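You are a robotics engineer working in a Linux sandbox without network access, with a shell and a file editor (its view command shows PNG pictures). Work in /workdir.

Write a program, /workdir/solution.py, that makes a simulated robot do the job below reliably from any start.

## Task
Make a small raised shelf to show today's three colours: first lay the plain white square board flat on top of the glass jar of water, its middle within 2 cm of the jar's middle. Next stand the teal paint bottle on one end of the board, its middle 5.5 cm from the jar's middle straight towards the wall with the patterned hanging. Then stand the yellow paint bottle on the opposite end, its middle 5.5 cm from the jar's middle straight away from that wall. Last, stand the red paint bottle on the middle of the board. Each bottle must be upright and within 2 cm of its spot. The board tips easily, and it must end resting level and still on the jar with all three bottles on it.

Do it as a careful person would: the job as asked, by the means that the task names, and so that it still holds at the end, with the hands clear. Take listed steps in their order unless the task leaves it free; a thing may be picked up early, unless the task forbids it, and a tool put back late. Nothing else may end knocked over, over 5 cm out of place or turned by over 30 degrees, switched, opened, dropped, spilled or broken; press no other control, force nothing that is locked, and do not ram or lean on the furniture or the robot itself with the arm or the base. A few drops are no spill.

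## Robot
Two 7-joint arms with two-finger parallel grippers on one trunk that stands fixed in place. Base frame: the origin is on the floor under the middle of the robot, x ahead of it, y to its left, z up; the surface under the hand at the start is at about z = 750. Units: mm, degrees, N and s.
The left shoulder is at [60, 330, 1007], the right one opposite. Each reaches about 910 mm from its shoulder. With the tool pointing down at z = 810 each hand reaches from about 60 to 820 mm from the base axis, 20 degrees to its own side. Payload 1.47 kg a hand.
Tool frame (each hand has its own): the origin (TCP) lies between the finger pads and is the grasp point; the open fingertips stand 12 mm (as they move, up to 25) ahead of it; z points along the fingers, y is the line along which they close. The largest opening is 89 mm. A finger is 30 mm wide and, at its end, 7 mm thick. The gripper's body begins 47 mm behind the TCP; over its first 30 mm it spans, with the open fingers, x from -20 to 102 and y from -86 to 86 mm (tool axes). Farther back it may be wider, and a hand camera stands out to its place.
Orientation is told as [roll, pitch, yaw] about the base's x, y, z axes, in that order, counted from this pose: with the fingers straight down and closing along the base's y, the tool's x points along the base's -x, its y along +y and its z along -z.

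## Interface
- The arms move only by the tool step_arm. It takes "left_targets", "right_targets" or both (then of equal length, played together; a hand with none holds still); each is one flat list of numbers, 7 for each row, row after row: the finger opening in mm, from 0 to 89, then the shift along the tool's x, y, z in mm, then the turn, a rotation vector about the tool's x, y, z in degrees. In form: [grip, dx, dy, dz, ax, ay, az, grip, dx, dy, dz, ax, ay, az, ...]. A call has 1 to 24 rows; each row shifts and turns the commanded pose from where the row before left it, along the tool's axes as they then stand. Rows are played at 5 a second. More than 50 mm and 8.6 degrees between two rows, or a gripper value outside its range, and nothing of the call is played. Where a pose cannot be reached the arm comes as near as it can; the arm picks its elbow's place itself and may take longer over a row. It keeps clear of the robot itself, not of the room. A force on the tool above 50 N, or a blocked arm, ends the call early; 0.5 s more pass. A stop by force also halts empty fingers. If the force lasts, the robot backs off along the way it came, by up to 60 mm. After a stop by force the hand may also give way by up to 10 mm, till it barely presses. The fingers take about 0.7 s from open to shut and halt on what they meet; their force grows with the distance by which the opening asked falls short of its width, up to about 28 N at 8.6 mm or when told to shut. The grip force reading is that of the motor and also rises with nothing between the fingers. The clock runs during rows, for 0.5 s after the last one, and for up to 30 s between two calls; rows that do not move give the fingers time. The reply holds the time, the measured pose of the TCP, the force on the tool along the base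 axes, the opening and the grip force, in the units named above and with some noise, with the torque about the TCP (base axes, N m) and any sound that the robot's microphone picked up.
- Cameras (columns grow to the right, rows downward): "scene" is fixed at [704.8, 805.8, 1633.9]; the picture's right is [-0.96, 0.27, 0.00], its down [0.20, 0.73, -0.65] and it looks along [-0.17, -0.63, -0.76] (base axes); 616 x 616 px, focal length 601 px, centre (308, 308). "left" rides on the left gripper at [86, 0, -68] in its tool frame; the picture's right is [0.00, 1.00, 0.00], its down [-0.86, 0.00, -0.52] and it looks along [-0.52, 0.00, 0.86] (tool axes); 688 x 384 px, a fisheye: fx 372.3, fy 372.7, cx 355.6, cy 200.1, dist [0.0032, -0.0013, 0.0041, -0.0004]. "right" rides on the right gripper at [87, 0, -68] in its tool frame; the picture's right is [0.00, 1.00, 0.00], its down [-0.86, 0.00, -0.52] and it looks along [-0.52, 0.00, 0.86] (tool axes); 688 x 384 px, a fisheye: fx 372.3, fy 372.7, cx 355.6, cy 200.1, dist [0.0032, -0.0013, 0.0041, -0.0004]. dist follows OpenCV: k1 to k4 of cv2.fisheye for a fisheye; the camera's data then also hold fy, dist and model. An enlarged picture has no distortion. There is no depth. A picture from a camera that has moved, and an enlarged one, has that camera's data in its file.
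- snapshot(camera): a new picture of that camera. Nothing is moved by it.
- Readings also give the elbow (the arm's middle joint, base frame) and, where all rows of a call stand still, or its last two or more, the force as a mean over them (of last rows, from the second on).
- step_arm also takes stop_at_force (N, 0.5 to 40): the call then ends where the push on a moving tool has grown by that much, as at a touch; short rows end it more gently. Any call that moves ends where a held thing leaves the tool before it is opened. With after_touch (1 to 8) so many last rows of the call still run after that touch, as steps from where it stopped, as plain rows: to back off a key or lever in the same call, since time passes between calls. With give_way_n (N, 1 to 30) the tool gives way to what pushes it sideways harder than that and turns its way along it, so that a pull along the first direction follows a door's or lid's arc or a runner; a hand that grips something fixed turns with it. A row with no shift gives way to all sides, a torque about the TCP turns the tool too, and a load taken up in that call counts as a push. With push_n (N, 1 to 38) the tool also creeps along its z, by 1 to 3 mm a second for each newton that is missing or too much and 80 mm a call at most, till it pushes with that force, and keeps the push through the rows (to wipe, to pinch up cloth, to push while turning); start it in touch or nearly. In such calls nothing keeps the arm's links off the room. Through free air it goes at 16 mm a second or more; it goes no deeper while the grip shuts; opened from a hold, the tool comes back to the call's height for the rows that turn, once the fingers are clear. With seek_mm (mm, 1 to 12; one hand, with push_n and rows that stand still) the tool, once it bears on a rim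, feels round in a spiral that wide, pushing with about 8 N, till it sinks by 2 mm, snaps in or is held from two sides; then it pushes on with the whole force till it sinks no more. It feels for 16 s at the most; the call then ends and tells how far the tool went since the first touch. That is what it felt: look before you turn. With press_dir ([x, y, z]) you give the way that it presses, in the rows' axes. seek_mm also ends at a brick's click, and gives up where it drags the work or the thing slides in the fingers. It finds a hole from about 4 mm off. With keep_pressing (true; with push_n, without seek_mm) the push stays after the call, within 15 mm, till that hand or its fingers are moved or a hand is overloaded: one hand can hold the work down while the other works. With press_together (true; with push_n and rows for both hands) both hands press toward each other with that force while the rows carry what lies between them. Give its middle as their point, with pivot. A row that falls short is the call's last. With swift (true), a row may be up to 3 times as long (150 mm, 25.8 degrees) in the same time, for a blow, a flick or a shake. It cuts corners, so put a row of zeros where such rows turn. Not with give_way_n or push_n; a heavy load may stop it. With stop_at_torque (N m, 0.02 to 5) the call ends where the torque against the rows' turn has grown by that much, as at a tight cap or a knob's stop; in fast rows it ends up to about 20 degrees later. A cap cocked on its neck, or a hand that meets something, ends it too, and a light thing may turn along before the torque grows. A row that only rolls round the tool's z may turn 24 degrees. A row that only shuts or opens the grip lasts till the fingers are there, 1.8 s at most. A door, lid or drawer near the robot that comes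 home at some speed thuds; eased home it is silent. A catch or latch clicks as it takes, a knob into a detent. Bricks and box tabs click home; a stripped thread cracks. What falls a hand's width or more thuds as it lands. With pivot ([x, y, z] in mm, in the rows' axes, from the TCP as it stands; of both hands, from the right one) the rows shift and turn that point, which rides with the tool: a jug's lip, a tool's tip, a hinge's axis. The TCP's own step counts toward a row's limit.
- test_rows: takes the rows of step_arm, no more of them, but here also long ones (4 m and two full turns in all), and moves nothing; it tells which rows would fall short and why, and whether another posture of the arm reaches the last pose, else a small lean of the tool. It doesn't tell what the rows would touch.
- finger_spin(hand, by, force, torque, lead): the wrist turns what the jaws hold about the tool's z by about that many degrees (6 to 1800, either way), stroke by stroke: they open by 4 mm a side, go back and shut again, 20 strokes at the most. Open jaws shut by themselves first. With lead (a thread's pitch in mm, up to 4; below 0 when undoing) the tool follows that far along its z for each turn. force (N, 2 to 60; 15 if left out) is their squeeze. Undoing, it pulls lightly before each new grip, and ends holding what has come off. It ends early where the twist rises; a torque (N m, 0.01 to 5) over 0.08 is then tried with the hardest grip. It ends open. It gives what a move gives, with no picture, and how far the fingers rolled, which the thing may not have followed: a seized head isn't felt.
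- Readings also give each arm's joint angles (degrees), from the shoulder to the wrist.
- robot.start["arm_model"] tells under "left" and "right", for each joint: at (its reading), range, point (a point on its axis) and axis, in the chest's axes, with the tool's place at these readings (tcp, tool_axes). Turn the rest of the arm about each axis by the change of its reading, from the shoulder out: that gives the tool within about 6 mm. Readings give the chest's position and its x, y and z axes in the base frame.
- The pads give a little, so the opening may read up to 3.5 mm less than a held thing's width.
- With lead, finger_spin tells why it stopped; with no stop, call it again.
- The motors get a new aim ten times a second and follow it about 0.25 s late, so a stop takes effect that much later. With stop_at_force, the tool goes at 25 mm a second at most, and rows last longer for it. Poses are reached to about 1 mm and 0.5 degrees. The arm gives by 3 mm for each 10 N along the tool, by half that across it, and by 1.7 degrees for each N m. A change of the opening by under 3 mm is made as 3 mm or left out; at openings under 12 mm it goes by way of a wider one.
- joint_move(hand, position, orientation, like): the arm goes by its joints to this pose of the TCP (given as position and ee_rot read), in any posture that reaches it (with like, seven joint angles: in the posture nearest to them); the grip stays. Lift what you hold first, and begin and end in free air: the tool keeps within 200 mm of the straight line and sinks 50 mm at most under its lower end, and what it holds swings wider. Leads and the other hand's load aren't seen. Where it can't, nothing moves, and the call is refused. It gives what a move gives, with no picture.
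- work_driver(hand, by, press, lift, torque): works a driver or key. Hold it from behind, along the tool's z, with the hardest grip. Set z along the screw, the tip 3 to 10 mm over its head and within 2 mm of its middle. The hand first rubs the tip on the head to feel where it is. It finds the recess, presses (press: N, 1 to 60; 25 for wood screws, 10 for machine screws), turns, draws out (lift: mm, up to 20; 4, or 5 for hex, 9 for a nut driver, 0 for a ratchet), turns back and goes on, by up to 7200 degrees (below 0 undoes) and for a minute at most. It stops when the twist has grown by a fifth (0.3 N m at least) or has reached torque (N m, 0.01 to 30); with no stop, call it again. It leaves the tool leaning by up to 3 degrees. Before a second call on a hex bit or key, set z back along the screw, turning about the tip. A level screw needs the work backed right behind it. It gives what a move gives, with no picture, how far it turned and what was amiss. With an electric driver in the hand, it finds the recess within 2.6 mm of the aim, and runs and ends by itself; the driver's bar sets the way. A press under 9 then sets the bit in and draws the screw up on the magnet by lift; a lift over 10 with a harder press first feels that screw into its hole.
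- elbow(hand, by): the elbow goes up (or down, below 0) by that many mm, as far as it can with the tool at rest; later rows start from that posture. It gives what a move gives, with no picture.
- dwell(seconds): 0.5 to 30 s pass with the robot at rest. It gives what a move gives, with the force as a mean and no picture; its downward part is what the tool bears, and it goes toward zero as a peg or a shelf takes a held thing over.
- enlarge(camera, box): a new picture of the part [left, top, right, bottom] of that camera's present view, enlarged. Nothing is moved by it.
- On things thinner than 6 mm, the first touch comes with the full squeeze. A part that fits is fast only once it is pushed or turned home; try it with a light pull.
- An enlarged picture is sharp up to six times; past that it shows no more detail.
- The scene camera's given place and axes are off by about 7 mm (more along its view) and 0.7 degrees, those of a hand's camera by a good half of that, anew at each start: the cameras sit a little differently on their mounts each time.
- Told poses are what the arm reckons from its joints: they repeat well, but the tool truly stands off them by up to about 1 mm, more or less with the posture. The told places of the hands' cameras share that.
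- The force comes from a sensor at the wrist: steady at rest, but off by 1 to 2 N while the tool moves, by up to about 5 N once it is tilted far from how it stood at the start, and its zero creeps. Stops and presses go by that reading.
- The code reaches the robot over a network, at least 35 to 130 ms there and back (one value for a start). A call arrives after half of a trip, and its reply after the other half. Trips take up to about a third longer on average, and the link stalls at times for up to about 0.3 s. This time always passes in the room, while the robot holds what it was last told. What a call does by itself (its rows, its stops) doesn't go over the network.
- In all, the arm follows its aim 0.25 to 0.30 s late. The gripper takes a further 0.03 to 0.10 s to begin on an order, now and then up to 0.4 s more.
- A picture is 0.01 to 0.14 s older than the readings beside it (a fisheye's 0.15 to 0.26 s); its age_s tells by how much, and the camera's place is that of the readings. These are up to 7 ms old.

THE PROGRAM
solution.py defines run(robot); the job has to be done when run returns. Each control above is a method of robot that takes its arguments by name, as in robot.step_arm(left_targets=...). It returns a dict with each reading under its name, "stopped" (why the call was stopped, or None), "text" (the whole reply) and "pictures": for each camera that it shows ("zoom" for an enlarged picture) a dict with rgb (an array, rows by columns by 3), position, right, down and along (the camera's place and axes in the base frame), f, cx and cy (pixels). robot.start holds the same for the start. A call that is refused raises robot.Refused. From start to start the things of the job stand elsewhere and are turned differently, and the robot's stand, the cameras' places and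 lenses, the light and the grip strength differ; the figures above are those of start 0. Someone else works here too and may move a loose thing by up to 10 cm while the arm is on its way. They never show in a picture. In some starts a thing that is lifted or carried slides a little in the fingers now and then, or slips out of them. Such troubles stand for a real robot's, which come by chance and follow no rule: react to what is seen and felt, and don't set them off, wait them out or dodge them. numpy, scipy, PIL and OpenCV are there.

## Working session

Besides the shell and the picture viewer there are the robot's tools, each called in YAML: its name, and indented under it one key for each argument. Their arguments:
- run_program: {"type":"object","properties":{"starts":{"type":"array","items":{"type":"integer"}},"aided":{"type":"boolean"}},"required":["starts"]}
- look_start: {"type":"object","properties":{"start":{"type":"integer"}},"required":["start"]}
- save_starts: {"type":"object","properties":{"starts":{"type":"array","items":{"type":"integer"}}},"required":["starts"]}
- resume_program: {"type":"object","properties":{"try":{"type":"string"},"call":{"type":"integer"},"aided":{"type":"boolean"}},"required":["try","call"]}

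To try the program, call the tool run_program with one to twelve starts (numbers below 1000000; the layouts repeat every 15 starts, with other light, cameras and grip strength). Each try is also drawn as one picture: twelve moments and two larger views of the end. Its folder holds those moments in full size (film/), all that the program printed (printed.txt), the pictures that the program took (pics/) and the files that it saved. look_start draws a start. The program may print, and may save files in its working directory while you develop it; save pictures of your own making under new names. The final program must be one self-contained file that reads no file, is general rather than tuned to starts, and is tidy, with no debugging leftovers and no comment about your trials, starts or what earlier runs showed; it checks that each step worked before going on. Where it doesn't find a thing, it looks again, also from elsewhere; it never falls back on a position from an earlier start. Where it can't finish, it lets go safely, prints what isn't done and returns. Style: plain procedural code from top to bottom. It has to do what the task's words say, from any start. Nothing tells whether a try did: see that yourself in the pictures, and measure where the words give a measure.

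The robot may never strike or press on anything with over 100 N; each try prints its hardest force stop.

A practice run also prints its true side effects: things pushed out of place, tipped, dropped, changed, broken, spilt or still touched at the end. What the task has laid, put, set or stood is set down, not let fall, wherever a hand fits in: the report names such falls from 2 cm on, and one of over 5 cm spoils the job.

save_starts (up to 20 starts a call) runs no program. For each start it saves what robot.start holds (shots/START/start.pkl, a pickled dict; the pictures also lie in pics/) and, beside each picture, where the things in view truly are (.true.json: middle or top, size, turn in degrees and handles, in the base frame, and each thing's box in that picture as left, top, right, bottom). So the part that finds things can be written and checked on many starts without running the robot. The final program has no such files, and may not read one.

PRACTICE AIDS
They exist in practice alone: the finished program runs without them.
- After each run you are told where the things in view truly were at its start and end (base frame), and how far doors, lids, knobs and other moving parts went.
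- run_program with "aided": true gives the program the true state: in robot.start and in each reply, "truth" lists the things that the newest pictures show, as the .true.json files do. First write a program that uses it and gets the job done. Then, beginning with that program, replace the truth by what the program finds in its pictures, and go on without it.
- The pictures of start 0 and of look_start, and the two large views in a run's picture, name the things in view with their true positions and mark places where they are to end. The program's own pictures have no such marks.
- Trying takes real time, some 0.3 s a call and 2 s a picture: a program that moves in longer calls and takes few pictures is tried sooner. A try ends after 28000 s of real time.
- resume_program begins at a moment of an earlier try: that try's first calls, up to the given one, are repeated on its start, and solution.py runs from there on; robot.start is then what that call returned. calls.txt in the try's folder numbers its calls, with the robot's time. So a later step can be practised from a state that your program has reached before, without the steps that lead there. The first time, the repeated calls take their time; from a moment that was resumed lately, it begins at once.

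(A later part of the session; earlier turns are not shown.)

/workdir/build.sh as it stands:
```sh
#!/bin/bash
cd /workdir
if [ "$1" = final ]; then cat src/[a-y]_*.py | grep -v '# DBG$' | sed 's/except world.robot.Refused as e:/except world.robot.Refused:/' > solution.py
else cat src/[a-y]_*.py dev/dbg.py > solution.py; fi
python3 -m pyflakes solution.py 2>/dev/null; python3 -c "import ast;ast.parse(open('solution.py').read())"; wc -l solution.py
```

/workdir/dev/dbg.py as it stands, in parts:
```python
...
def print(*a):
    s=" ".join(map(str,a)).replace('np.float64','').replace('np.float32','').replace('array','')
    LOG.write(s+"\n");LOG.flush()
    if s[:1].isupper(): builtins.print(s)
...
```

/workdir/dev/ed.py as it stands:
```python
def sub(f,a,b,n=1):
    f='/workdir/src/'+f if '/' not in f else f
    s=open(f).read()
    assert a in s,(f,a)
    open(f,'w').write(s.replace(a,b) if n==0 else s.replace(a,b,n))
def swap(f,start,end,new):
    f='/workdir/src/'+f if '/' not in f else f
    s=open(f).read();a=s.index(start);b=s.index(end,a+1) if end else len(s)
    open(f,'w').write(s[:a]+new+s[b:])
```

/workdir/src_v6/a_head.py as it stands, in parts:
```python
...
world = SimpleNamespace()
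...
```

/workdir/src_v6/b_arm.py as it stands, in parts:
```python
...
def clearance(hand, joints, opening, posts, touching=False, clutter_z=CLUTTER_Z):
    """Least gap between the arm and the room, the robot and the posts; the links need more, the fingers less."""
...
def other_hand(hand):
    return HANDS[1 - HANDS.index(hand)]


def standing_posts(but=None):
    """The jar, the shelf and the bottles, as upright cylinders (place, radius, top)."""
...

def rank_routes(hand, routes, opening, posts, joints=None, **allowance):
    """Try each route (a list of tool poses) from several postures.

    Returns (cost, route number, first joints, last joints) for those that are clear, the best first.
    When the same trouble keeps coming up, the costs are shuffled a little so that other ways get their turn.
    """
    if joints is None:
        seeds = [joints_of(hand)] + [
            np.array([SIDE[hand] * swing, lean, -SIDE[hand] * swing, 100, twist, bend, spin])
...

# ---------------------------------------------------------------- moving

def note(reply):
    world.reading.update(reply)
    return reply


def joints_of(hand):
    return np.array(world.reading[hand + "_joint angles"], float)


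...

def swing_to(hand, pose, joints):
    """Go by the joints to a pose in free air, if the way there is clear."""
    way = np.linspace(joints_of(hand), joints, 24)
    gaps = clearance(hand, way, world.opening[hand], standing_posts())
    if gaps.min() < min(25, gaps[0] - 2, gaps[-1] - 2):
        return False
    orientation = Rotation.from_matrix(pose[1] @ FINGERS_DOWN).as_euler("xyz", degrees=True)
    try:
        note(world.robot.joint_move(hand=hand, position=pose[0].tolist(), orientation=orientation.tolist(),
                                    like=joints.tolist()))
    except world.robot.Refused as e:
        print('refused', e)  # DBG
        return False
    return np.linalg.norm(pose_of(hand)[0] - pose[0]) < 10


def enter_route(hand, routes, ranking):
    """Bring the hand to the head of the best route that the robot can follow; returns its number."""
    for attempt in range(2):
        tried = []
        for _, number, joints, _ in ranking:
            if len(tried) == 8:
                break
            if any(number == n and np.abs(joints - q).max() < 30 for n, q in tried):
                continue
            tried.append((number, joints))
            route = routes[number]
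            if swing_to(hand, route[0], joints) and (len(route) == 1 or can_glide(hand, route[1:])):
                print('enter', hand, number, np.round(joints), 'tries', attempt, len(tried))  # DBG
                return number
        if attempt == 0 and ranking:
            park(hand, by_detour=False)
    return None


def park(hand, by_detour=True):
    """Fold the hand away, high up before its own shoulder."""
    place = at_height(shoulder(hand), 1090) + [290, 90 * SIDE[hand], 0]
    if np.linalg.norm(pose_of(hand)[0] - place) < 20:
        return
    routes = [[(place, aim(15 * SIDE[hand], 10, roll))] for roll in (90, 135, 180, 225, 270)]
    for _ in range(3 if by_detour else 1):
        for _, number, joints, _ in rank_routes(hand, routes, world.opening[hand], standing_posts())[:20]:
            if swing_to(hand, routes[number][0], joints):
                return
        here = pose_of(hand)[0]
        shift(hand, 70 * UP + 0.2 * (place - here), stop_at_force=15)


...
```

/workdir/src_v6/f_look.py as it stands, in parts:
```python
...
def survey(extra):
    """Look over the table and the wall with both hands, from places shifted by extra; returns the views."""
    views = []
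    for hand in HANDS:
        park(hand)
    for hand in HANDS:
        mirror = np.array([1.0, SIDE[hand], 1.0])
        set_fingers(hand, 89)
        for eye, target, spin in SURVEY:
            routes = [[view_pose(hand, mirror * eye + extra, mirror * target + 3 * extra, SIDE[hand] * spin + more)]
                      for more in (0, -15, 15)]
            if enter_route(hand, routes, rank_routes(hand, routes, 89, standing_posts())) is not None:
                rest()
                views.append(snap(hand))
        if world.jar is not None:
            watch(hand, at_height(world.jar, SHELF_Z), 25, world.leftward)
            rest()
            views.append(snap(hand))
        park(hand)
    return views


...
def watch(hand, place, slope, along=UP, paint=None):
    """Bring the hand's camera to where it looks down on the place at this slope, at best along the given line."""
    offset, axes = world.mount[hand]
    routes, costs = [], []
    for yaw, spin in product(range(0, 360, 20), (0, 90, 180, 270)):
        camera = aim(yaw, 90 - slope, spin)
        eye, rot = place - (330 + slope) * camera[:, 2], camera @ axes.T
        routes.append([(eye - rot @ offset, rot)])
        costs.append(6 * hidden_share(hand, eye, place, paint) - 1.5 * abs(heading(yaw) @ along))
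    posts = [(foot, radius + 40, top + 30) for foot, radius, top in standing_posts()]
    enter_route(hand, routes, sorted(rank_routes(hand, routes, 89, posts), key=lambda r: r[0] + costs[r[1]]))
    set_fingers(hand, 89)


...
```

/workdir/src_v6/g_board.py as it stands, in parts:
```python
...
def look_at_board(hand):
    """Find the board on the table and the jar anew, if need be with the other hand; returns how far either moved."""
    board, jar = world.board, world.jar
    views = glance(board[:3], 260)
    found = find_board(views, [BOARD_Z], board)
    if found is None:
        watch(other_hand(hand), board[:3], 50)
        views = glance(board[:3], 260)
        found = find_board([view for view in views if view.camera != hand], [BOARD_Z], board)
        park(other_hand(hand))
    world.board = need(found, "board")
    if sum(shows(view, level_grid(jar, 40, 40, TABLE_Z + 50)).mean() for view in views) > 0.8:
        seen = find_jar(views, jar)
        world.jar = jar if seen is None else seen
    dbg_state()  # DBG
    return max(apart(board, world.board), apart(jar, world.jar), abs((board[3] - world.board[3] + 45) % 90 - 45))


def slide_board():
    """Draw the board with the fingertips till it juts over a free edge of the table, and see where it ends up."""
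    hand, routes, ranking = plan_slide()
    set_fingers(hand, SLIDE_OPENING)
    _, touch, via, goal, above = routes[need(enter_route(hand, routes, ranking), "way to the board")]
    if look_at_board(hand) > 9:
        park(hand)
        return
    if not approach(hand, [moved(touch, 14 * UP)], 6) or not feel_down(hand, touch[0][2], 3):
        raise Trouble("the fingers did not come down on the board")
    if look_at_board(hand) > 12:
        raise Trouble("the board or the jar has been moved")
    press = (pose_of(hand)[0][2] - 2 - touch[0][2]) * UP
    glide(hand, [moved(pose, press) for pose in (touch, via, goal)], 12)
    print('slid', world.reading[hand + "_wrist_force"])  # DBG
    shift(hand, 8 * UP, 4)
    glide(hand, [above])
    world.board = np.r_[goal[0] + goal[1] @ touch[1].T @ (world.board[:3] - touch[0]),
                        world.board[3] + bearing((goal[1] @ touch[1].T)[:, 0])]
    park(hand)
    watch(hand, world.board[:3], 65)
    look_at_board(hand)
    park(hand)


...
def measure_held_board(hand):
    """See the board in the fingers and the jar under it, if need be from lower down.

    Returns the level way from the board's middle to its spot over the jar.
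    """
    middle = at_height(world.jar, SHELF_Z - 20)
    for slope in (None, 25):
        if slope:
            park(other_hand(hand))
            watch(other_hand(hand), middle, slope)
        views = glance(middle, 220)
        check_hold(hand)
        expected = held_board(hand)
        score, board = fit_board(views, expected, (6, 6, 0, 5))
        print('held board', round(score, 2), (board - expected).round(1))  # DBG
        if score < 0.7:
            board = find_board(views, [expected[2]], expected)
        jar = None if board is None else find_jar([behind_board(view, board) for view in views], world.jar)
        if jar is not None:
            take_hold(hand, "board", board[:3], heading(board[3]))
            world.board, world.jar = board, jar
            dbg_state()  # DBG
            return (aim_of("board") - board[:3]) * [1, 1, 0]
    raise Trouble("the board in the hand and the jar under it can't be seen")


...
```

```bash
cd /workdir && grep -h '^swing' runs/034_start*/log.txt | awk '{m=($16<$17)?$16:$17; if ($15<m-3 && $15<130) print}' | cut -c1-110
python3 - <<'E'
exec(open('/workdir/dev/ed.py').read())
sub('b_arm.py','''    """Go by the joints to a pose in free air, if the way there is clear."""
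    way = np.linspace(joints_of(hand), joints, 24)
    gaps = clearance(hand, way, world.opening[hand], standing_posts())
    if gaps.min() < min(25, gaps[0] - 2, gaps[-1] - 2):
        return False
''','''    """Go by the joints to a pose in free air, if the way there is clear and keeps well away from what stands about."""
    way = np.linspace(joints_of(hand), joints, 24)
    for berth, give in ((0, 2), (60, 25)):
        gaps = clearance(hand, way, world.opening[hand], widened(standing_posts(), berth))
        if gaps.min() < min(25, gaps[0] - give, gaps[-1] - give):
            if berth: print('swing refused', hand, gaps[[0, -1]], gaps.min())  # DBG
            return False
''')
sub('b_arm.py','''def rank_routes(''','''def widened(posts, berth):
    return [(place, radius + berth, top + berth) for place, radius, top in posts]


def rank_routes(''')
sub('f_look.py','''    """Bring the hand's camera to where it looks down on the place at this slope, at best along the given line."""
    offset, axes = world.mount[hand]
''','''    """Bring the hand's camera to where it looks down on the place at this slope, at best along the given line.

    It comes from its folded pose, so that it does not sweep across what it is to look at.
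    """
    park(hand)
    offset, axes = world.mount[hand]
''')
sub('f_look.py','''    posts = [(foot, radius + 40, top + 30) for foot, radius, top in standing_posts()]
    enter_route(hand, routes, sorted(rank_routes(hand, routes, 89, posts), key=lambda r: r[0] + costs[r[1]]))
''','''    ranking = rank_routes(hand, routes, 89, widened(standing_posts(), 35))
    enter_route(hand, routes, sorted(ranking, key=lambda r: r[0] + costs[r[1]]))
''')
sub('g_board.py','''    park(hand)
    watch(hand, world.board[:3], 65)
''','''    watch(hand, world.board[:3], 65)
''')
sub('g_board.py','''            park(other_hand(hand))
            watch(other_hand(hand), middle, slope)
''','''            watch(other_hand(hand), middle, slope)
''')
E
grep -n "watch(" src/*.py
```

```text
swing 237 right sink 82 stray 101 low 982 dq 121 off 1 gap 82 172 156 shelf 1 T 3.6 | clock: 480.4
swing 128 left sink 0 stray 11 low 969 dq 110 off 1 gap 120 137 157 shelf 1 T 3.4 | clock: 234.1
swing 129 left sink 43 stray 84 low 983 dq 125 off 0 gap 81 191 157 shelf 1 T 3.7 | clock: 237.9
swing 165 left sink 13 stray 51 low 983 dq 115 off 3 gap 78 211 157 shelf 1 T 3.5 | clock: 313.1
src/f_look.py:23:            watch(hand, at_height(world.jar, SHELF_Z), 25, world.leftward)
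src/f_look.py:43:def watch(hand, place, slope, along=UP, paint=None):
src/g_board.py:142:        watch(other_hand(hand), board[:3], 50)
src/g_board.py:173:    watch(hand, world.board[:3], 65)
src/g_board.py:210:            watch(other_hand(hand), middle, slope)
src/g_board.py:236:        watch(helper, at_height(world.jar, SHELF_Z), 45)
src/h_bottle.py:164:    watch(hand, place, 45, paint=paint)
src/h_bottle.py:219:            watch(other_hand(hand), spot + 65 * UP, 22, pose_of(hand)[1][:, 1])
src/h_bottle.py:230:            watch(other_hand(hand), middle, slope)
src/h_bottle.py:316:    watch(hand, middle, 25, world.leftward)
```

```bash
cd /workdir && ./build.sh && awk 'length>120' src/*.py | grep -v DBG
```

```text
1954 solution.py
```

run_program:
  starts: [47886,41220,75,77,80,84]
  aided: true

```text
start 47886: the program ran to its end; ended at 706 s after 385 calls; force stops 0; side effects: none; picture: runs/035_start47886/film.png
truly, at the start (base frame, mm): practice canvas board middle [716.0, 267.0, 752.0], turned 44.0 degrees; rinse jar middle [709.0, 7.0, 796.0], turned -135.0 degrees; teal paint bottle middle [784.0, -400.0, 793.0], turned 143.0 degrees; yellow paint bottle middle [762.0, -467.0, 793.0], turned -178.0 degrees; red paint bottle middle [688.0, -394.0, 793.0], turned 111.0 degrees; red paint flip lid middle [688.0, -394.0, 845.0], turned to -0.0 degrees (shut 0.0, open 150.0); red paint bottle cap middle [688.0, -394.0, 832.0], turned 111.0 degrees; orange-tipped pen middle [655.0, -384.0, 755.0], turned 119.0 degrees; rose window painting middle [591.0, -495.0, 758.0], turned -138.0 degrees
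truly, at the end (base frame, mm): practice canvas board middle [705.0, 9.0, 844.0], turned 42.0 degrees; rinse jar middle [709.0, 7.0, 796.0], turned -135.0 degrees; teal paint bottle middle [741.0, -24.0, 889.0], turned -150.0 degrees; yellow paint bottle middle [670.0, 49.0, 889.0], turned -148.0 degrees; red paint bottle middle [710.0, 13.0, 889.0], turned 125.0 degrees; rubber stamp middle [439.0, -764.0, 913.0], turned -125.0 degrees; rose window painting middle [591.0, -495.0, 758.0], turned -138.0 degrees
truly, parts that move: red paint flip lid turns from 0 (shut) to 150 (open) degrees: -0 at the start, -0 to -0 on the way, 0 at the end; teal paint flip lid turns from 0 (shut) to 150 (open) degrees: -0 at the start, -0 to -0 on the way, -0 at the end; yellow paint flip lid turns from 0 (shut) to 150 (open) degrees: -0 at the start, -0 to -0 on the way, -0 at the end; tool drawer slides from 0 (shut) to 300 (open) mm: 0 at the start, 0 to 0 on the way, 0 at the end; wheel head turns from 0 (shut) to 360 (open) degrees: -0 at the start, -0 to -0 on the way, -0 at the end
Trying again: the teal bottle slipped out of the fingers.
Trying again: the teal bottle slipped out of the fingers.
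Trying again: the way to the teal bottle was not found.
The shelf stands.

start 41220: the program ran to its end; ended at 485 s after 245 calls; force stops 0; side effects: none; picture: runs/035_start41220/film.png
truly, at the start (base frame, mm): practice canvas board middle [873.0, 203.0, 752.0], turned -141.0 degrees; rinse jar middle [802.0, 31.0, 796.0], turned -135.0 degrees; teal paint bottle middle [784.0, -330.0, 793.0], turned 143.0 degrees; yellow paint bottle middle [762.0, -397.0, 793.0], turned -178.0 degrees; red paint bottle middle [688.0, -324.0, 793.0], turned 111.0 degrees; red paint flip lid middle [688.0, -323.0, 845.0], turned to -0.0 degrees (shut 0.0, open 150.0); red paint bottle cap middle [688.0, -324.0, 832.0], turned 111.0 degrees; yellow paint flip lid middle [762.0, -396.0, 845.0], turned to -0.0 degrees (shut 0.0, open 150.0); rose window painting middle [591.0, -424.0, 758.0], turned -138.0 degrees; yellow paint bottle cap middle [762.0, -397.0, 832.0], turned -178.0 degrees; teal paint flip lid middle [784.0, -329.0, 845.0], turned to -0.0 degrees (shut 0.0, open 150.0); orange-tipped pen middle [655.0, -314.0, 755.0], turned 119.0 degrees; teal paint bottle cap middle [784.0, -330.0, 832.0], turned 143.0 degrees; orange-tipped pen cap middle [683.0, -361.0, 755.0], turned 119.0 degrees; short dotting tool middle [709.0, -526.0, 754.0], turned -17.0 degrees; rubber stamp middle [439.0, -693.0, 913.0], turned -125.0 degrees
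truly, at the end (base frame, mm): practice canvas board middle [796.0, 33.0, 844.0], turned 180.0 degrees; rinse jar middle [802.0, 31.0, 796.0], turned -135.0 degrees; teal paint bottle middle [836.0, -6.0, 889.0], turned -153.0 degrees; yellow paint bottle middle [763.0, 69.0, 889.0], turned 137.0 degrees; red paint bottle middle [799.0, 32.0, 889.0], turned 142.0 degrees; rubber stamp middle [439.0, -693.0, 913.0], turned -125.0 degrees; mount-board title card middle [336.0, -760.0, 881.0], turned -139.0 degrees; rose window painting middle [591.0, -424.0, 758.0], turned -138.0 degrees
truly, parts that move: red paint flip lid turns from 0 (shut) to 150 (open) degrees: -0 at the start, -0 to -0 on the way, 0 at the end; yellow paint flip lid turns from 0 (shut) to 150 (open) degrees: -0 at the start, -0 to -0 on the way, -0 at the end; teal paint flip lid turns from 0 (shut) to 150 (open) degrees: -0 at the start, -0 to -0 on the way, -0 at the end; tool drawer slides from 0 (shut) to 300 (open) mm: 0 at the start, 0 to 0 on the way, 0 at the end; wheel head turns from 0 (shut) to 360 (open) degrees: -0 at the start, -0 to -0 on the way, -0 at the end
The shelf stands.

start 75: the program ran to its end; ended at 403 s after 207 calls; force stops 0; side effects: none; picture: runs/035_start75/film.png
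truly, at the start (base frame, mm): practice canvas board middle [873.0, 203.0, 752.0], turned -141.0 degrees; rinse jar middle [802.0, 31.0, 796.0], turned -135.0 degrees; teal paint bottle middle [784.0, -330.0, 793.0], turned 143.0 degrees; yellow paint bottle middle [762.0, -397.0, 793.0], turned -178.0 degrees; red paint bottle middle [688.0, -324.0, 793.0], turned 111.0 degrees; red paint flip lid middle [688.0, -323.0, 845.0], turned to -0.0 degrees (shut 0.0, open 150.0); red paint bottle cap middle [688.0, -324.0, 832.0], turned 111.0 degrees; rose window painting middle [591.0, -424.0, 758.0], turned -138.0 degrees; orange-tipped pen middle [655.0, -314.0, 755.0], turned 119.0 degrees; orange-tipped pen cap middle [683.0, -361.0, 755.0], turned 119.0 degrees; yellow paint flip lid middle [762.0, -396.0, 845.0], turned to -0.0 degrees (shut 0.0, open 150.0); yellow paint bottle cap middle [762.0, -397.0, 832.0], turned -178.0 degrees; teal paint flip lid middle [784.0, -329.0, 845.0], turned to -0.0 degrees (shut 0.0, open 150.0); teal paint bottle cap middle [784.0, -330.0, 832.0], turned 143.0 degrees; butterfly painting middle [732.0, -170.0, 758.0], turned -135.0 degrees; short dotting tool middle [709.0, -526.0, 754.0], turned -17.0 degrees
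truly, at the end (base frame, mm): practice canvas board middle [799.0, 31.0, 844.0], turned -176.0 degrees; rinse jar middle [802.0, 31.0, 796.0], turned -135.0 degrees; teal paint bottle middle [837.0, -7.0, 889.0], turned -166.0 degrees; yellow paint bottle middle [762.0, 67.0, 889.0], turned -177.0 degrees; red paint bottle middle [800.0, 29.0, 889.0], turned 112.0 degrees; rubber stamp middle [439.0, -693.0, 913.0], turned -125.0 degrees; mount-board title card middle [336.0, -760.0, 881.0], turned -139.0 degrees; rose window painting middle [591.0, -424.0, 758.0], turned -138.0 degrees
truly, parts that move: red paint flip lid turns from 0 (shut) to 150 (open) degrees: -0 at the start, -0 to -0 on the way, -0 at the end; yellow paint flip lid turns from 0 (shut) to 150 (open) degrees: -0 at the start, -0 to -0 on the way, -0 at the end; teal paint flip lid turns from 0 (shut) to 150 (open) degrees: -0 at the start, -0 to -0 on the way, -0 at the end; tool drawer slides from 0 (shut) to 300 (open) mm: 0 at the start, 0 to 0 on the way, 0 at the end; wheel head turns from 0 (shut) to 360 (open) degrees: -0 at the start, -0 to -0 on the way, -0 at the end
The shelf stands.

start 77: the program ran to its end; ended at 407 s after 208 calls; force stops 0; side effects: none; picture: runs/035_start77/film.png
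truly, at the start (base frame, mm): practice canvas board middle [740.0, 192.0, 752.0], turned 57.0 degrees; rinse jar middle [557.0, 139.0, 796.0], turned -135.0 degrees; teal paint bottle middle [784.0, -330.0, 793.0], turned 143.0 degrees; yellow paint bottle middle [762.0, -397.0, 793.0], turned -178.0 degrees; red paint bottle middle [688.0, -324.0, 793.0], turned 111.0 degrees; red paint flip lid middle [688.0, -323.0, 845.0], turned to -0.0 degrees (shut 0.0, open 150.0); red paint bottle cap middle [688.0, -324.0, 832.0], turned 111.0 degrees; orange-tipped pen middle [655.0, -314.0, 755.0], turned 119.0 degrees; rose window painting middle [591.0, -424.0, 758.0], turned -138.0 degrees; yellow paint flip lid middle [762.0, -396.0, 845.0], turned to -0.0 degrees (shut 0.0, open 150.0); teal paint flip lid middle [784.0, -329.0, 845.0], turned to -0.0 degrees (shut 0.0, open 150.0); yellow paint bottle cap middle [762.0, -397.0, 832.0], turned -178.0 degrees; teal paint bottle cap middle [784.0, -330.0, 832.0], turned 143.0 degrees; orange-tipped pen cap middle [683.0, -361.0, 755.0], turned 119.0 degrees; butterfly painting middle [732.0, -170.0, 758.0], turned -135.0 degrees; short dotting tool middle [709.0, -526.0, 754.0], turned -17.0 degrees
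truly, at the end (base frame, mm): practice canvas board middle [553.0, 141.0, 844.0], turned 53.0 degrees; rinse jar middle [557.0, 139.0, 796.0], turned -135.0 degrees; teal paint bottle middle [590.0, 103.0, 889.0], turned -97.0 degrees; yellow paint bottle middle [516.0, 177.0, 889.0], turned 137.0 degrees; red paint bottle middle [551.0, 139.0, 889.0], turned -84.0 degrees; yellow paint flip lid middle [516.0, 178.0, 942.0], turned to -0.0 degrees (shut 0.0, open 150.0); yellow paint bottle cap middle [516.0, 177.0, 929.0], turned 137.0 degrees; rubber stamp middle [439.0, -693.0, 913.0], turned -125.0 degrees; red paint flip lid middle [550.0, 139.0, 942.0], turned to 0.0 degrees (shut 0.0, open 150.0); red paint bottle cap middle [551.0, 139.0, 929.0], turned -84.0 degrees; mount-board title card middle [336.0, -760.0, 881.0], turned -139.0 degrees; rose window painting middle [591.0, -424.0, 758.0], turned -138.0 degrees; teal paint flip lid middle [591.0, 103.0, 942.0], turned to -0.0 degrees (shut 0.0, open 150.0); teal paint bottle cap middle [590.0, 103.0, 929.0], turned -97.0 degrees
truly, parts that move: red paint flip lid turns from 0 (shut) to 150 (open) degrees: -0 at the start, -0 to -0 on the way, 0 at the end; yellow paint flip lid turns from 0 (shut) to 150 (open) degrees: -0 at the start, -0 to -0 on the way, -0 at the end; teal paint flip lid turns from 0 (shut) to 150 (open) degrees: -0 at the start, -0 to -0 on the way, -0 at the end; tool drawer slides from 0 (shut) to 300 (open) mm: 0 at the start, 0 to 0 on the way, 0 at the end; wheel head turns from 0 (shut) to 360 (open) degrees: -0 at the start, -0 to -0 on the way, -0 at the end
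The shelf stands.

start 80: the program ran to its end; ended at 412 s after 209 calls; force stops 0; side effects: none; picture: runs/035_start80/film.png
truly, at the start (base frame, mm): practice canvas board middle [428.0, 342.0, 752.0], turned 38.0 degrees; rinse jar middle [600.0, 83.0, 796.0], turned -90.0 degrees; teal paint bottle middle [837.0, -329.0, 793.0], turned -172.0 degrees; yellow paint bottle middle [869.0, -392.0, 793.0], turned -133.0 degrees; red paint bottle middle [765.0, -393.0, 793.0], turned 156.0 degrees; wheel head middle [635.0, 320.0, 789.0], turned to -0.0 degrees (shut 0.0, open 360.0); butterfly painting middle [687.0, -253.0, 758.0], turned -90.0 degrees; red paint flip lid middle [765.0, -392.0, 845.0], turned to -0.0 degrees (shut 0.0, open 150.0); red paint bottle cap middle [765.0, -393.0, 832.0], turned 156.0 degrees; banding wheel middle [635.0, 320.0, 765.0], turned -90.0 degrees; orange-tipped pen middle [735.0, -409.0, 755.0], turned 164.0 degrees; teal paint flip lid middle [837.0, -329.0, 845.0], turned to -0.0 degrees (shut 0.0, open 150.0); teal paint bottle cap middle [837.0, -329.0, 832.0], turned -172.0 degrees; long dotting tool middle [739.0, -111.0, 764.0], turned -83.0 degrees; blue-tipped pen cap middle [820.0, -247.0, 755.0], turned 105.0 degrees; orange-tipped pen cap middle [789.0, -423.0, 755.0], turned 164.0 degrees
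truly, at the end (base frame, mm): practice canvas board middle [597.0, 84.0, 844.0], turned 18.0 degrees; rinse jar middle [600.0, 83.0, 796.0], turned -90.0 degrees; teal paint bottle middle [648.0, 84.0, 889.0], turned -157.0 degrees; yellow paint bottle middle [544.0, 83.0, 889.0], turned -117.0 degrees; red paint bottle middle [595.0, 84.0, 889.0], turned -148.0 degrees; half-done ring painting middle [430.0, 510.0, 752.0], turned -90.0 degrees; yellow paint flip lid middle [544.0, 83.0, 942.0], turned to -0.0 degrees (shut 0.0, open 150.0); yellow paint bottle cap middle [544.0, 83.0, 929.0], turned -117.0 degrees; wheel head middle [635.0, 320.0, 789.0], turned to -0.0 degrees (shut 0.0, open 360.0); red paint flip lid middle [595.0, 84.0, 942.0], turned to -0.0 degrees (shut 0.0, open 150.0); red paint bottle cap middle [595.0, 84.0, 929.0], turned -148.0 degrees; banding wheel middle [635.0, 320.0, 765.0], turned -90.0 degrees
truly, parts that move: wheel head turns from 0 (shut) to 360 (open) degrees: -0 at the start, -0 to -0 on the way, -0 at the end; red paint flip lid turns from 0 (shut) to 150 (open) degrees: -0 at the start, -0 to -0 on the way, -0 at the end; teal paint flip lid turns from 0 (shut) to 150 (open) degrees: -0 at the start, -0 to -0 on the way, -0 at the end; gesso pump slides from 0 (shut) to 13 (open) mm: -0 at the start, -0 to -0 on the way, -0 at the end; yellow paint flip lid turns from 0 (shut) to 150 (open) degrees: -0 at the start, -0 to 0.3 on the way, -0 at the end
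The shelf stands.

start 84: the program ran to its end; ended at 592 s after 318 calls; force stops 0; side effects: none; picture: runs/035_start84/film.png
truly, at the start (base frame, mm): practice canvas board middle [449.0, 244.0, 752.0], turned 147.0 degrees; rinse jar middle [312.0, -159.0, 796.0], turned -90.0 degrees; teal paint bottle middle [837.0, -329.0, 793.0], turned -172.0 degrees; yellow paint bottle middle [869.0, -392.0, 793.0], turned -133.0 degrees; red paint bottle middle [765.0, -393.0, 793.0], turned 156.0 degrees; wheel head middle [635.0, 320.0, 789.0], turned to -0.0 degrees (shut 0.0, open 360.0); long dotting tool middle [739.0, -111.0, 764.0], turned -83.0 degrees; banding wheel middle [635.0, 320.0, 765.0], turned -90.0 degrees; butterfly painting middle [687.0, -253.0, 758.0], turned -90.0 degrees; red paint flip lid middle [765.0, -392.0, 845.0], turned to -0.0 degrees (shut 0.0, open 150.0)
truly, at the end (base frame, mm): practice canvas board middle [308.0, -160.0, 844.0], turned -136.0 degrees; rinse jar middle [312.0, -159.0, 796.0], turned -90.0 degrees; teal paint bottle middle [354.0, -161.0, 889.0], turned 160.0 degrees; yellow paint bottle middle [256.0, -155.0, 889.0], turned -164.0 degrees; red paint bottle middle [306.0, -158.0, 889.0], turned -148.0 degrees; teal paint flip lid middle [354.0, -161.0, 942.0], turned to -0.0 degrees (shut 0.0, open 150.0); teal paint bottle cap middle [354.0, -161.0, 929.0], turned 160.0 degrees; red paint flip lid middle [306.0, -158.0, 942.0], turned to -0.0 degrees (shut 0.0, open 150.0); red paint bottle cap middle [306.0, -158.0, 929.0], turned -148.0 degrees; yellow paint flip lid middle [256.0, -155.0, 942.0], turned to -0.0 degrees (shut 0.0, open 150.0); yellow paint bottle cap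 middle [256.0, -155.0, 929.0], turned -164.0 degrees; half-done ring painting middle [430.0, 510.0, 752.0], turned -90.0 degrees; wheel head middle [635.0, 320.0, 789.0], turned to -0.0 degrees (shut 0.0, open 360.0); banding wheel middle [635.0, 320.0, 765.0], turned -90.0 degrees
truly, parts that move: wheel head turns from 0 (shut) to 360 (open) degrees: -0 at the start, -0 to -0 on the way, -0 at the end; red paint flip lid turns from 0 (shut) to 150 (open) degrees: -0 at the start, -0 to -0 on the way, -0 at the end; gesso pump slides from 0 (shut) to 13 (open) mm: -0 at the start, -0 to -0 on the way, -0 at the end; teal paint flip lid turns from 0 (shut) to 150 (open) degrees: -0 at the start, -0 to -0 on the way, -0 at the end; yellow paint flip lid turns from 0 (shut) to 150 (open) degrees: -0 at the start, -0 to -0 on the way, -0 at the end
Trying again: the way to the board's edge was not found.
Trying again: the teal bottle slipped out of the fingers.
The shelf stands.
```

```bash
cd /workdir && grep -c 'swing refused' runs/035_*/log.txt; grep -B8 -A3 'was not found' runs/035_start{47886,84}/log.txt | cut -d- -f2- | cut -c1-170; grep -h 'swing refused\|^refused' runs/035_*/log.txt | cut -c1-200
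```

```text
runs/035_start41220/log.txt:0
runs/035_start47886/log.txt:2
runs/035_start75/log.txt:0
runs/035_start77/log.txt:0
runs/035_start80/log.txt:0
runs/035_start84/log.txt:2
teal 0.66 [ 762.  -399.5  799.     0.     0. ]
yellow 0.69 [ 763.5 -466.9  799.     0.     0. ]
red 0.78 [ 689.1 -393.4  799.     0.     0. ]
   err board [-0.8  2.6  0. ] 0 t0 jar [-0.4  2.5] t [1.  0.5 0. ] y [1.5 0.1 0. ] r [1.1 0.6 0. ]
== teal 374.8
plan teal right 54 25 7.0 [742.6 -24.4 846. ]
swing refused right [161.6 -21.7] -49.11163503347984
swing refused right [161.6 -21.7] -49.11163503347984
runs/035_start47886/log.txt:Trying again: the way to the teal bottle was not found.
swing 225 left sink 0 stray 5 low 1091 dq 71 off 1 gap 431 463 431 shelf 1 T 3.1 | clock: 396.4
enter left 1 [ 20. -71. -13. 152.  -7.  63.   0.] tries 0 1
swing 228 left sink 0 stray 35 low 1122 dq 60 off 2 gap 283 431 283 shelf 1 T 2.4 | clock: 399.9
-
   jar? 0.11 [264.  -29.5]
jar 1.18
   err board [-0.9  0.7  0. ] -0 t0 jar [-0.9  1.5] t [-0.5 -2.   0. ] y [-2.1 -2.1  0. ] r [-1.1 -1.   0. ]
swing 64 left sink 0 stray 98 low 1017 dq 64 off 2 gap 198 198 563 shelf 0 T 3.6 | clock: 121.1
== board 121.1
pinches [((4.0), 'right'), ((4.4), 'right'), ((4.5), 'right'), ((4.6), 'right')]
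swing refused right [155.4  93.6] 12.199803225927049
swing refused right [155.4  93.6] 12.199803225927049
runs/035_start84/log.txt:Trying again: the way to the board's edge was not found.
swing 66 left sink 0 stray 9 low 1090 dq 21 off 1 gap 446 563 446 shelf 0 T 1.2 | clock: 126.0
enter left 2 [ 17. -65.   2. 148. -12.  65.  37.] tries 0 1
swing 69 left sink 0 stray 33 low 1125 dq 56 off 1 gap 446 446 501 shelf 0 T 3.0 | clock: 130.1
swing refused right [161.6 -21.7] -49.11163503347984
swing refused right [161.6 -21.7] -49.11163503347984
swing refused right [155.4  93.6] 12.199803225927049
swing refused right [155.4  93.6] 12.199803225927049
```

```bash
cd /workdir && python3 - <<'E'
exec(open('/workdir/dev/ed.py').read())
swap('b_arm.py','def swing_to(','    orientation = Rotation','''def swing_to(hand, pose, joints, berth):
    """Go by the joints to a pose in free air, if the way there is clear and gives this berth to what stands about."""
    way = np.linspace(joints_of(hand), joints, 24)
    for extra in (0, berth):
        gaps = clearance(hand, way, world.opening[hand], widened(standing_posts(), extra))
        if gaps.min() < min(25, min(gaps[0], gaps[-1]) - 2 - extra / 3):
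            if extra: print('swing refused', hand, gaps[[0, -1]], gaps.min())  # DBG
            return False
''')
sub('b_arm.py','''    for attempt in range(2):
        tried = []''','''    for berth in (WIDE_BERTH, 0):
        tried = []''')
sub('b_arm.py','''swing_to(hand, route[0], joints) and''','''swing_to(hand, route[0], joints, berth) and''')
sub('b_arm.py',"""'tries', attempt, len(tried))""","""'tries', berth, len(tried))""")
sub('b_arm.py','''        if attempt == 0 and ranking:''','''        if berth and ranking:''')
sub('b_arm.py','''    for _ in range(3 if by_detour else 1):
''','''    for berth in (WIDE_BERTH, WIDE_BERTH, 0) if by_detour else (WIDE_BERTH,):
''')
sub('b_arm.py','''swing_to(hand, routes[number][0], joints):''','''swing_to(hand, routes[number][0], joints, berth):''')
sub('b_arm.py','''# ---------------------------------------------------------------- moving

''','''# ---------------------------------------------------------------- moving

# The robot does not keep exactly to the planned way when it goes by its joints, so such ways get this much more room.
WIDE_BERTH = 60.0


''')
E
./build.sh && awk 'length>120' src/*.py | grep -v DBG; grep -v '^enter\|jar?\|^swing [0-9]' runs/035_start47886/log.txt | sed -n '/== teal/,/== yellow/p' | cut -c1-150 | head -90
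```

```text
1958 solution.py
== teal 173.6
plan teal right 62 40 5.9 [742.8 -27.6 846. ]
confirm teal 0.92 [-2.2  0.8  0. ]
   err board [0.1 1.7 0. ] 0 t0 jar [-0.2 -0.7] t [-1.7 -0.3  0. ] y [1.5 0.1 0. ] r [0.4 0.6 0. ]
confirm teal 0.84 [-2.   0.4  0. ]
   err board [0.1 1.7 0. ] 0 t0 jar [-0.2 -0.7] t [-1.5 -0.7  0. ] y [1.5 0.1 0. ] r [0.4 0.6 0. ]
grip 28.8 193.8
   STOP 107 stopped in row 5 (right hand): the held thing left the tool; the commanded pose is now the measured one
carry stopped stopped in row 5 (right hand): the held thing left the tool; the commanded pose is now the measured one 0.0 [ 765.6 -394.6  914.4] 195.3
Trying again: the teal bottle slipped out of the fingers.
   truth teal [784.0, -400.0, 793.0] -> [770.0, -398.0, 793.0] tilt 0 call 114
shelf 1.02 [-1.5  0.9  0.   0. ]
jar 1.36
teal 0.71 [ 770.9 -398.   799.     0.     0. ]
yellow 0.67 [ 762.6 -467.5  799.     0.     0. ]
red 0.82 [ 688.1 -394.   799.     0.     0. ]
   err board [-1.4  2.6  0. ] 0 t0 jar [-0.4  2.5] t [0.9 0.  0. ] y [ 0.6 -0.5  0. ] r [0.1 0.  0. ]
== teal 265.8
plan teal right 94 40 6.4 [742.6 -24.4 846. ]
confirm teal 0.88 [-3.   0.4  0. ]
   err board [-1.4  2.6  0. ] 0 t0 jar [-0.4  2.5] t [-2.1  0.4  0. ] y [ 0.6 -0.5  0. ] r [0.1 0.  0. ]
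confirm teal 1.0 [-3.4  1.   0. ]
   err board [-1.4  2.6  0. ] 0 t0 jar [-0.4  2.5] t [-2.5  1.   0. ] y [ 0.6 -0.5  0. ] r [0.1 0.  0. ]
grip 27.9 303.1
   STOP 171 stopped in row 5 (right hand): the held thing left the tool; the commanded pose is now the measured one
carry stopped stopped in row 5 (right hand): the held thing left the tool; the commanded pose is now the measured one 0.0 [ 754.8 -393.4  932.7] 304.6
Trying again: the teal bottle slipped out of the fingers.
   truth teal [770.0, -398.0, 793.0] -> [761.0, -400.0, 793.0] tilt 0 call 177
shelf 1.02 [0.6 0.  0.  0. ]
jar 1.35
teal 0.66 [ 762.  -399.5  799.     0.     0. ]
yellow 0.69 [ 763.5 -466.9  799.     0.     0. ]
red 0.78 [ 689.1 -393.4  799.     0.     0. ]
   err board [-0.8  2.6  0. ] 0 t0 jar [-0.4  2.5] t [1.  0.5 0. ] y [1.5 0.1 0. ] r [1.1 0.6 0. ]
== teal 374.8
plan teal right 54 25 7.0 [742.6 -24.4 846. ]
swing refused right [161.6 -21.7] -49.11163503347984
swing refused right [161.6 -21.7] -49.11163503347984
Trying again: the way to the teal bottle was not found.
shelf 1.03 [0.  0.6 0.  0. ]
jar 1.35
teal 0.61 [ 761.1 -401.1  799.     0.     0. ]
yellow 0.73 [ 763.5 -466.9  799.     0.     0. ]
red 0.74 [ 688.7 -394.   799.     0.     0. ]
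   err board [-0.8  3.2  0. ] 0 t0 jar [-0.6  2.3] t [ 0.1 -1.1  0. ] y [1.5 0.1 0. ] r [0.7 0.  0. ]
== teal 457.1
plan teal right 94 40 6.6 [742.4 -24.6 846. ]
confirm teal 0.91 [-2.  1.  0.]
   err board [-0.8  3.2  0. ] 0 t0 jar [-0.6  2.3] t [-1.9 -0.1  0. ] y [1.5 0.1 0. ] r [0.7 0.  0. ]
confirm teal 1.0 [-2.6  0.6  0. ]
   err board [-0.8  3.2  0. ] 0 t0 jar [-0.6  2.3] t [-2.5 -0.5  0. ] y [1.5 0.1 0. ] r [0.7 0.  0. ]
grip 27.5 490.3
carry 0.8 [742.4 -24.6 846. ]
   truth teal [761.0, -400.0, 793.0] -> [743.0, -24.0, 924.0] tilt 1 call 289
  views 8 call 291 t 503.0 real 622 ['scene', 'left', 'right']
in hand teal 1.56 [-2.1 -1.4 -0.8 -1.8]
   err teal [-0.   0.1 -1.6] lean 0.6 true 1
shelf 0.83 [ 0.  -0.6  0.  -0.5]
   truth teal [743.0, -24.0, 924.0] -> [742.0, -25.0, 900.0] tilt 1 call 294
  views 9 call 296 t 510.4 real 634 ['scene', 'left', 'right']
in hand teal 1.48 [ 0.4 -0.3  1.  -1.6]
   err teal [ 0.7  0.3 -1.2] lean 0.9 true 1
shelf 0.79 [ 0.  -0.6  0.   0. ]
  felt -1.3 [-0.6, 0.0, 1.0]
release 27.3 [47, 52, 58] [-0.5, 0.1, 0.7]
   truth teal [742.0, -25.0, 900.0] -> [741.0, -24.0, 889.0] tilt 0 call 308
  views 10 call 309 t 537.2 real 653 ['scene', 'left']
shelf 1.0 [-0.6  1.5  0.   0.8]
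teal 0.45 [743.1 -17.4 895.    0.    0. ]
   err board [-1.4  3.5  0. ] 1 t0 jar [-0.6  2.3] y [1.5 0.1 0. ] r [0.7 0.  0. ] t [2.1 6.6 0. ]
== yellow 545.2
```

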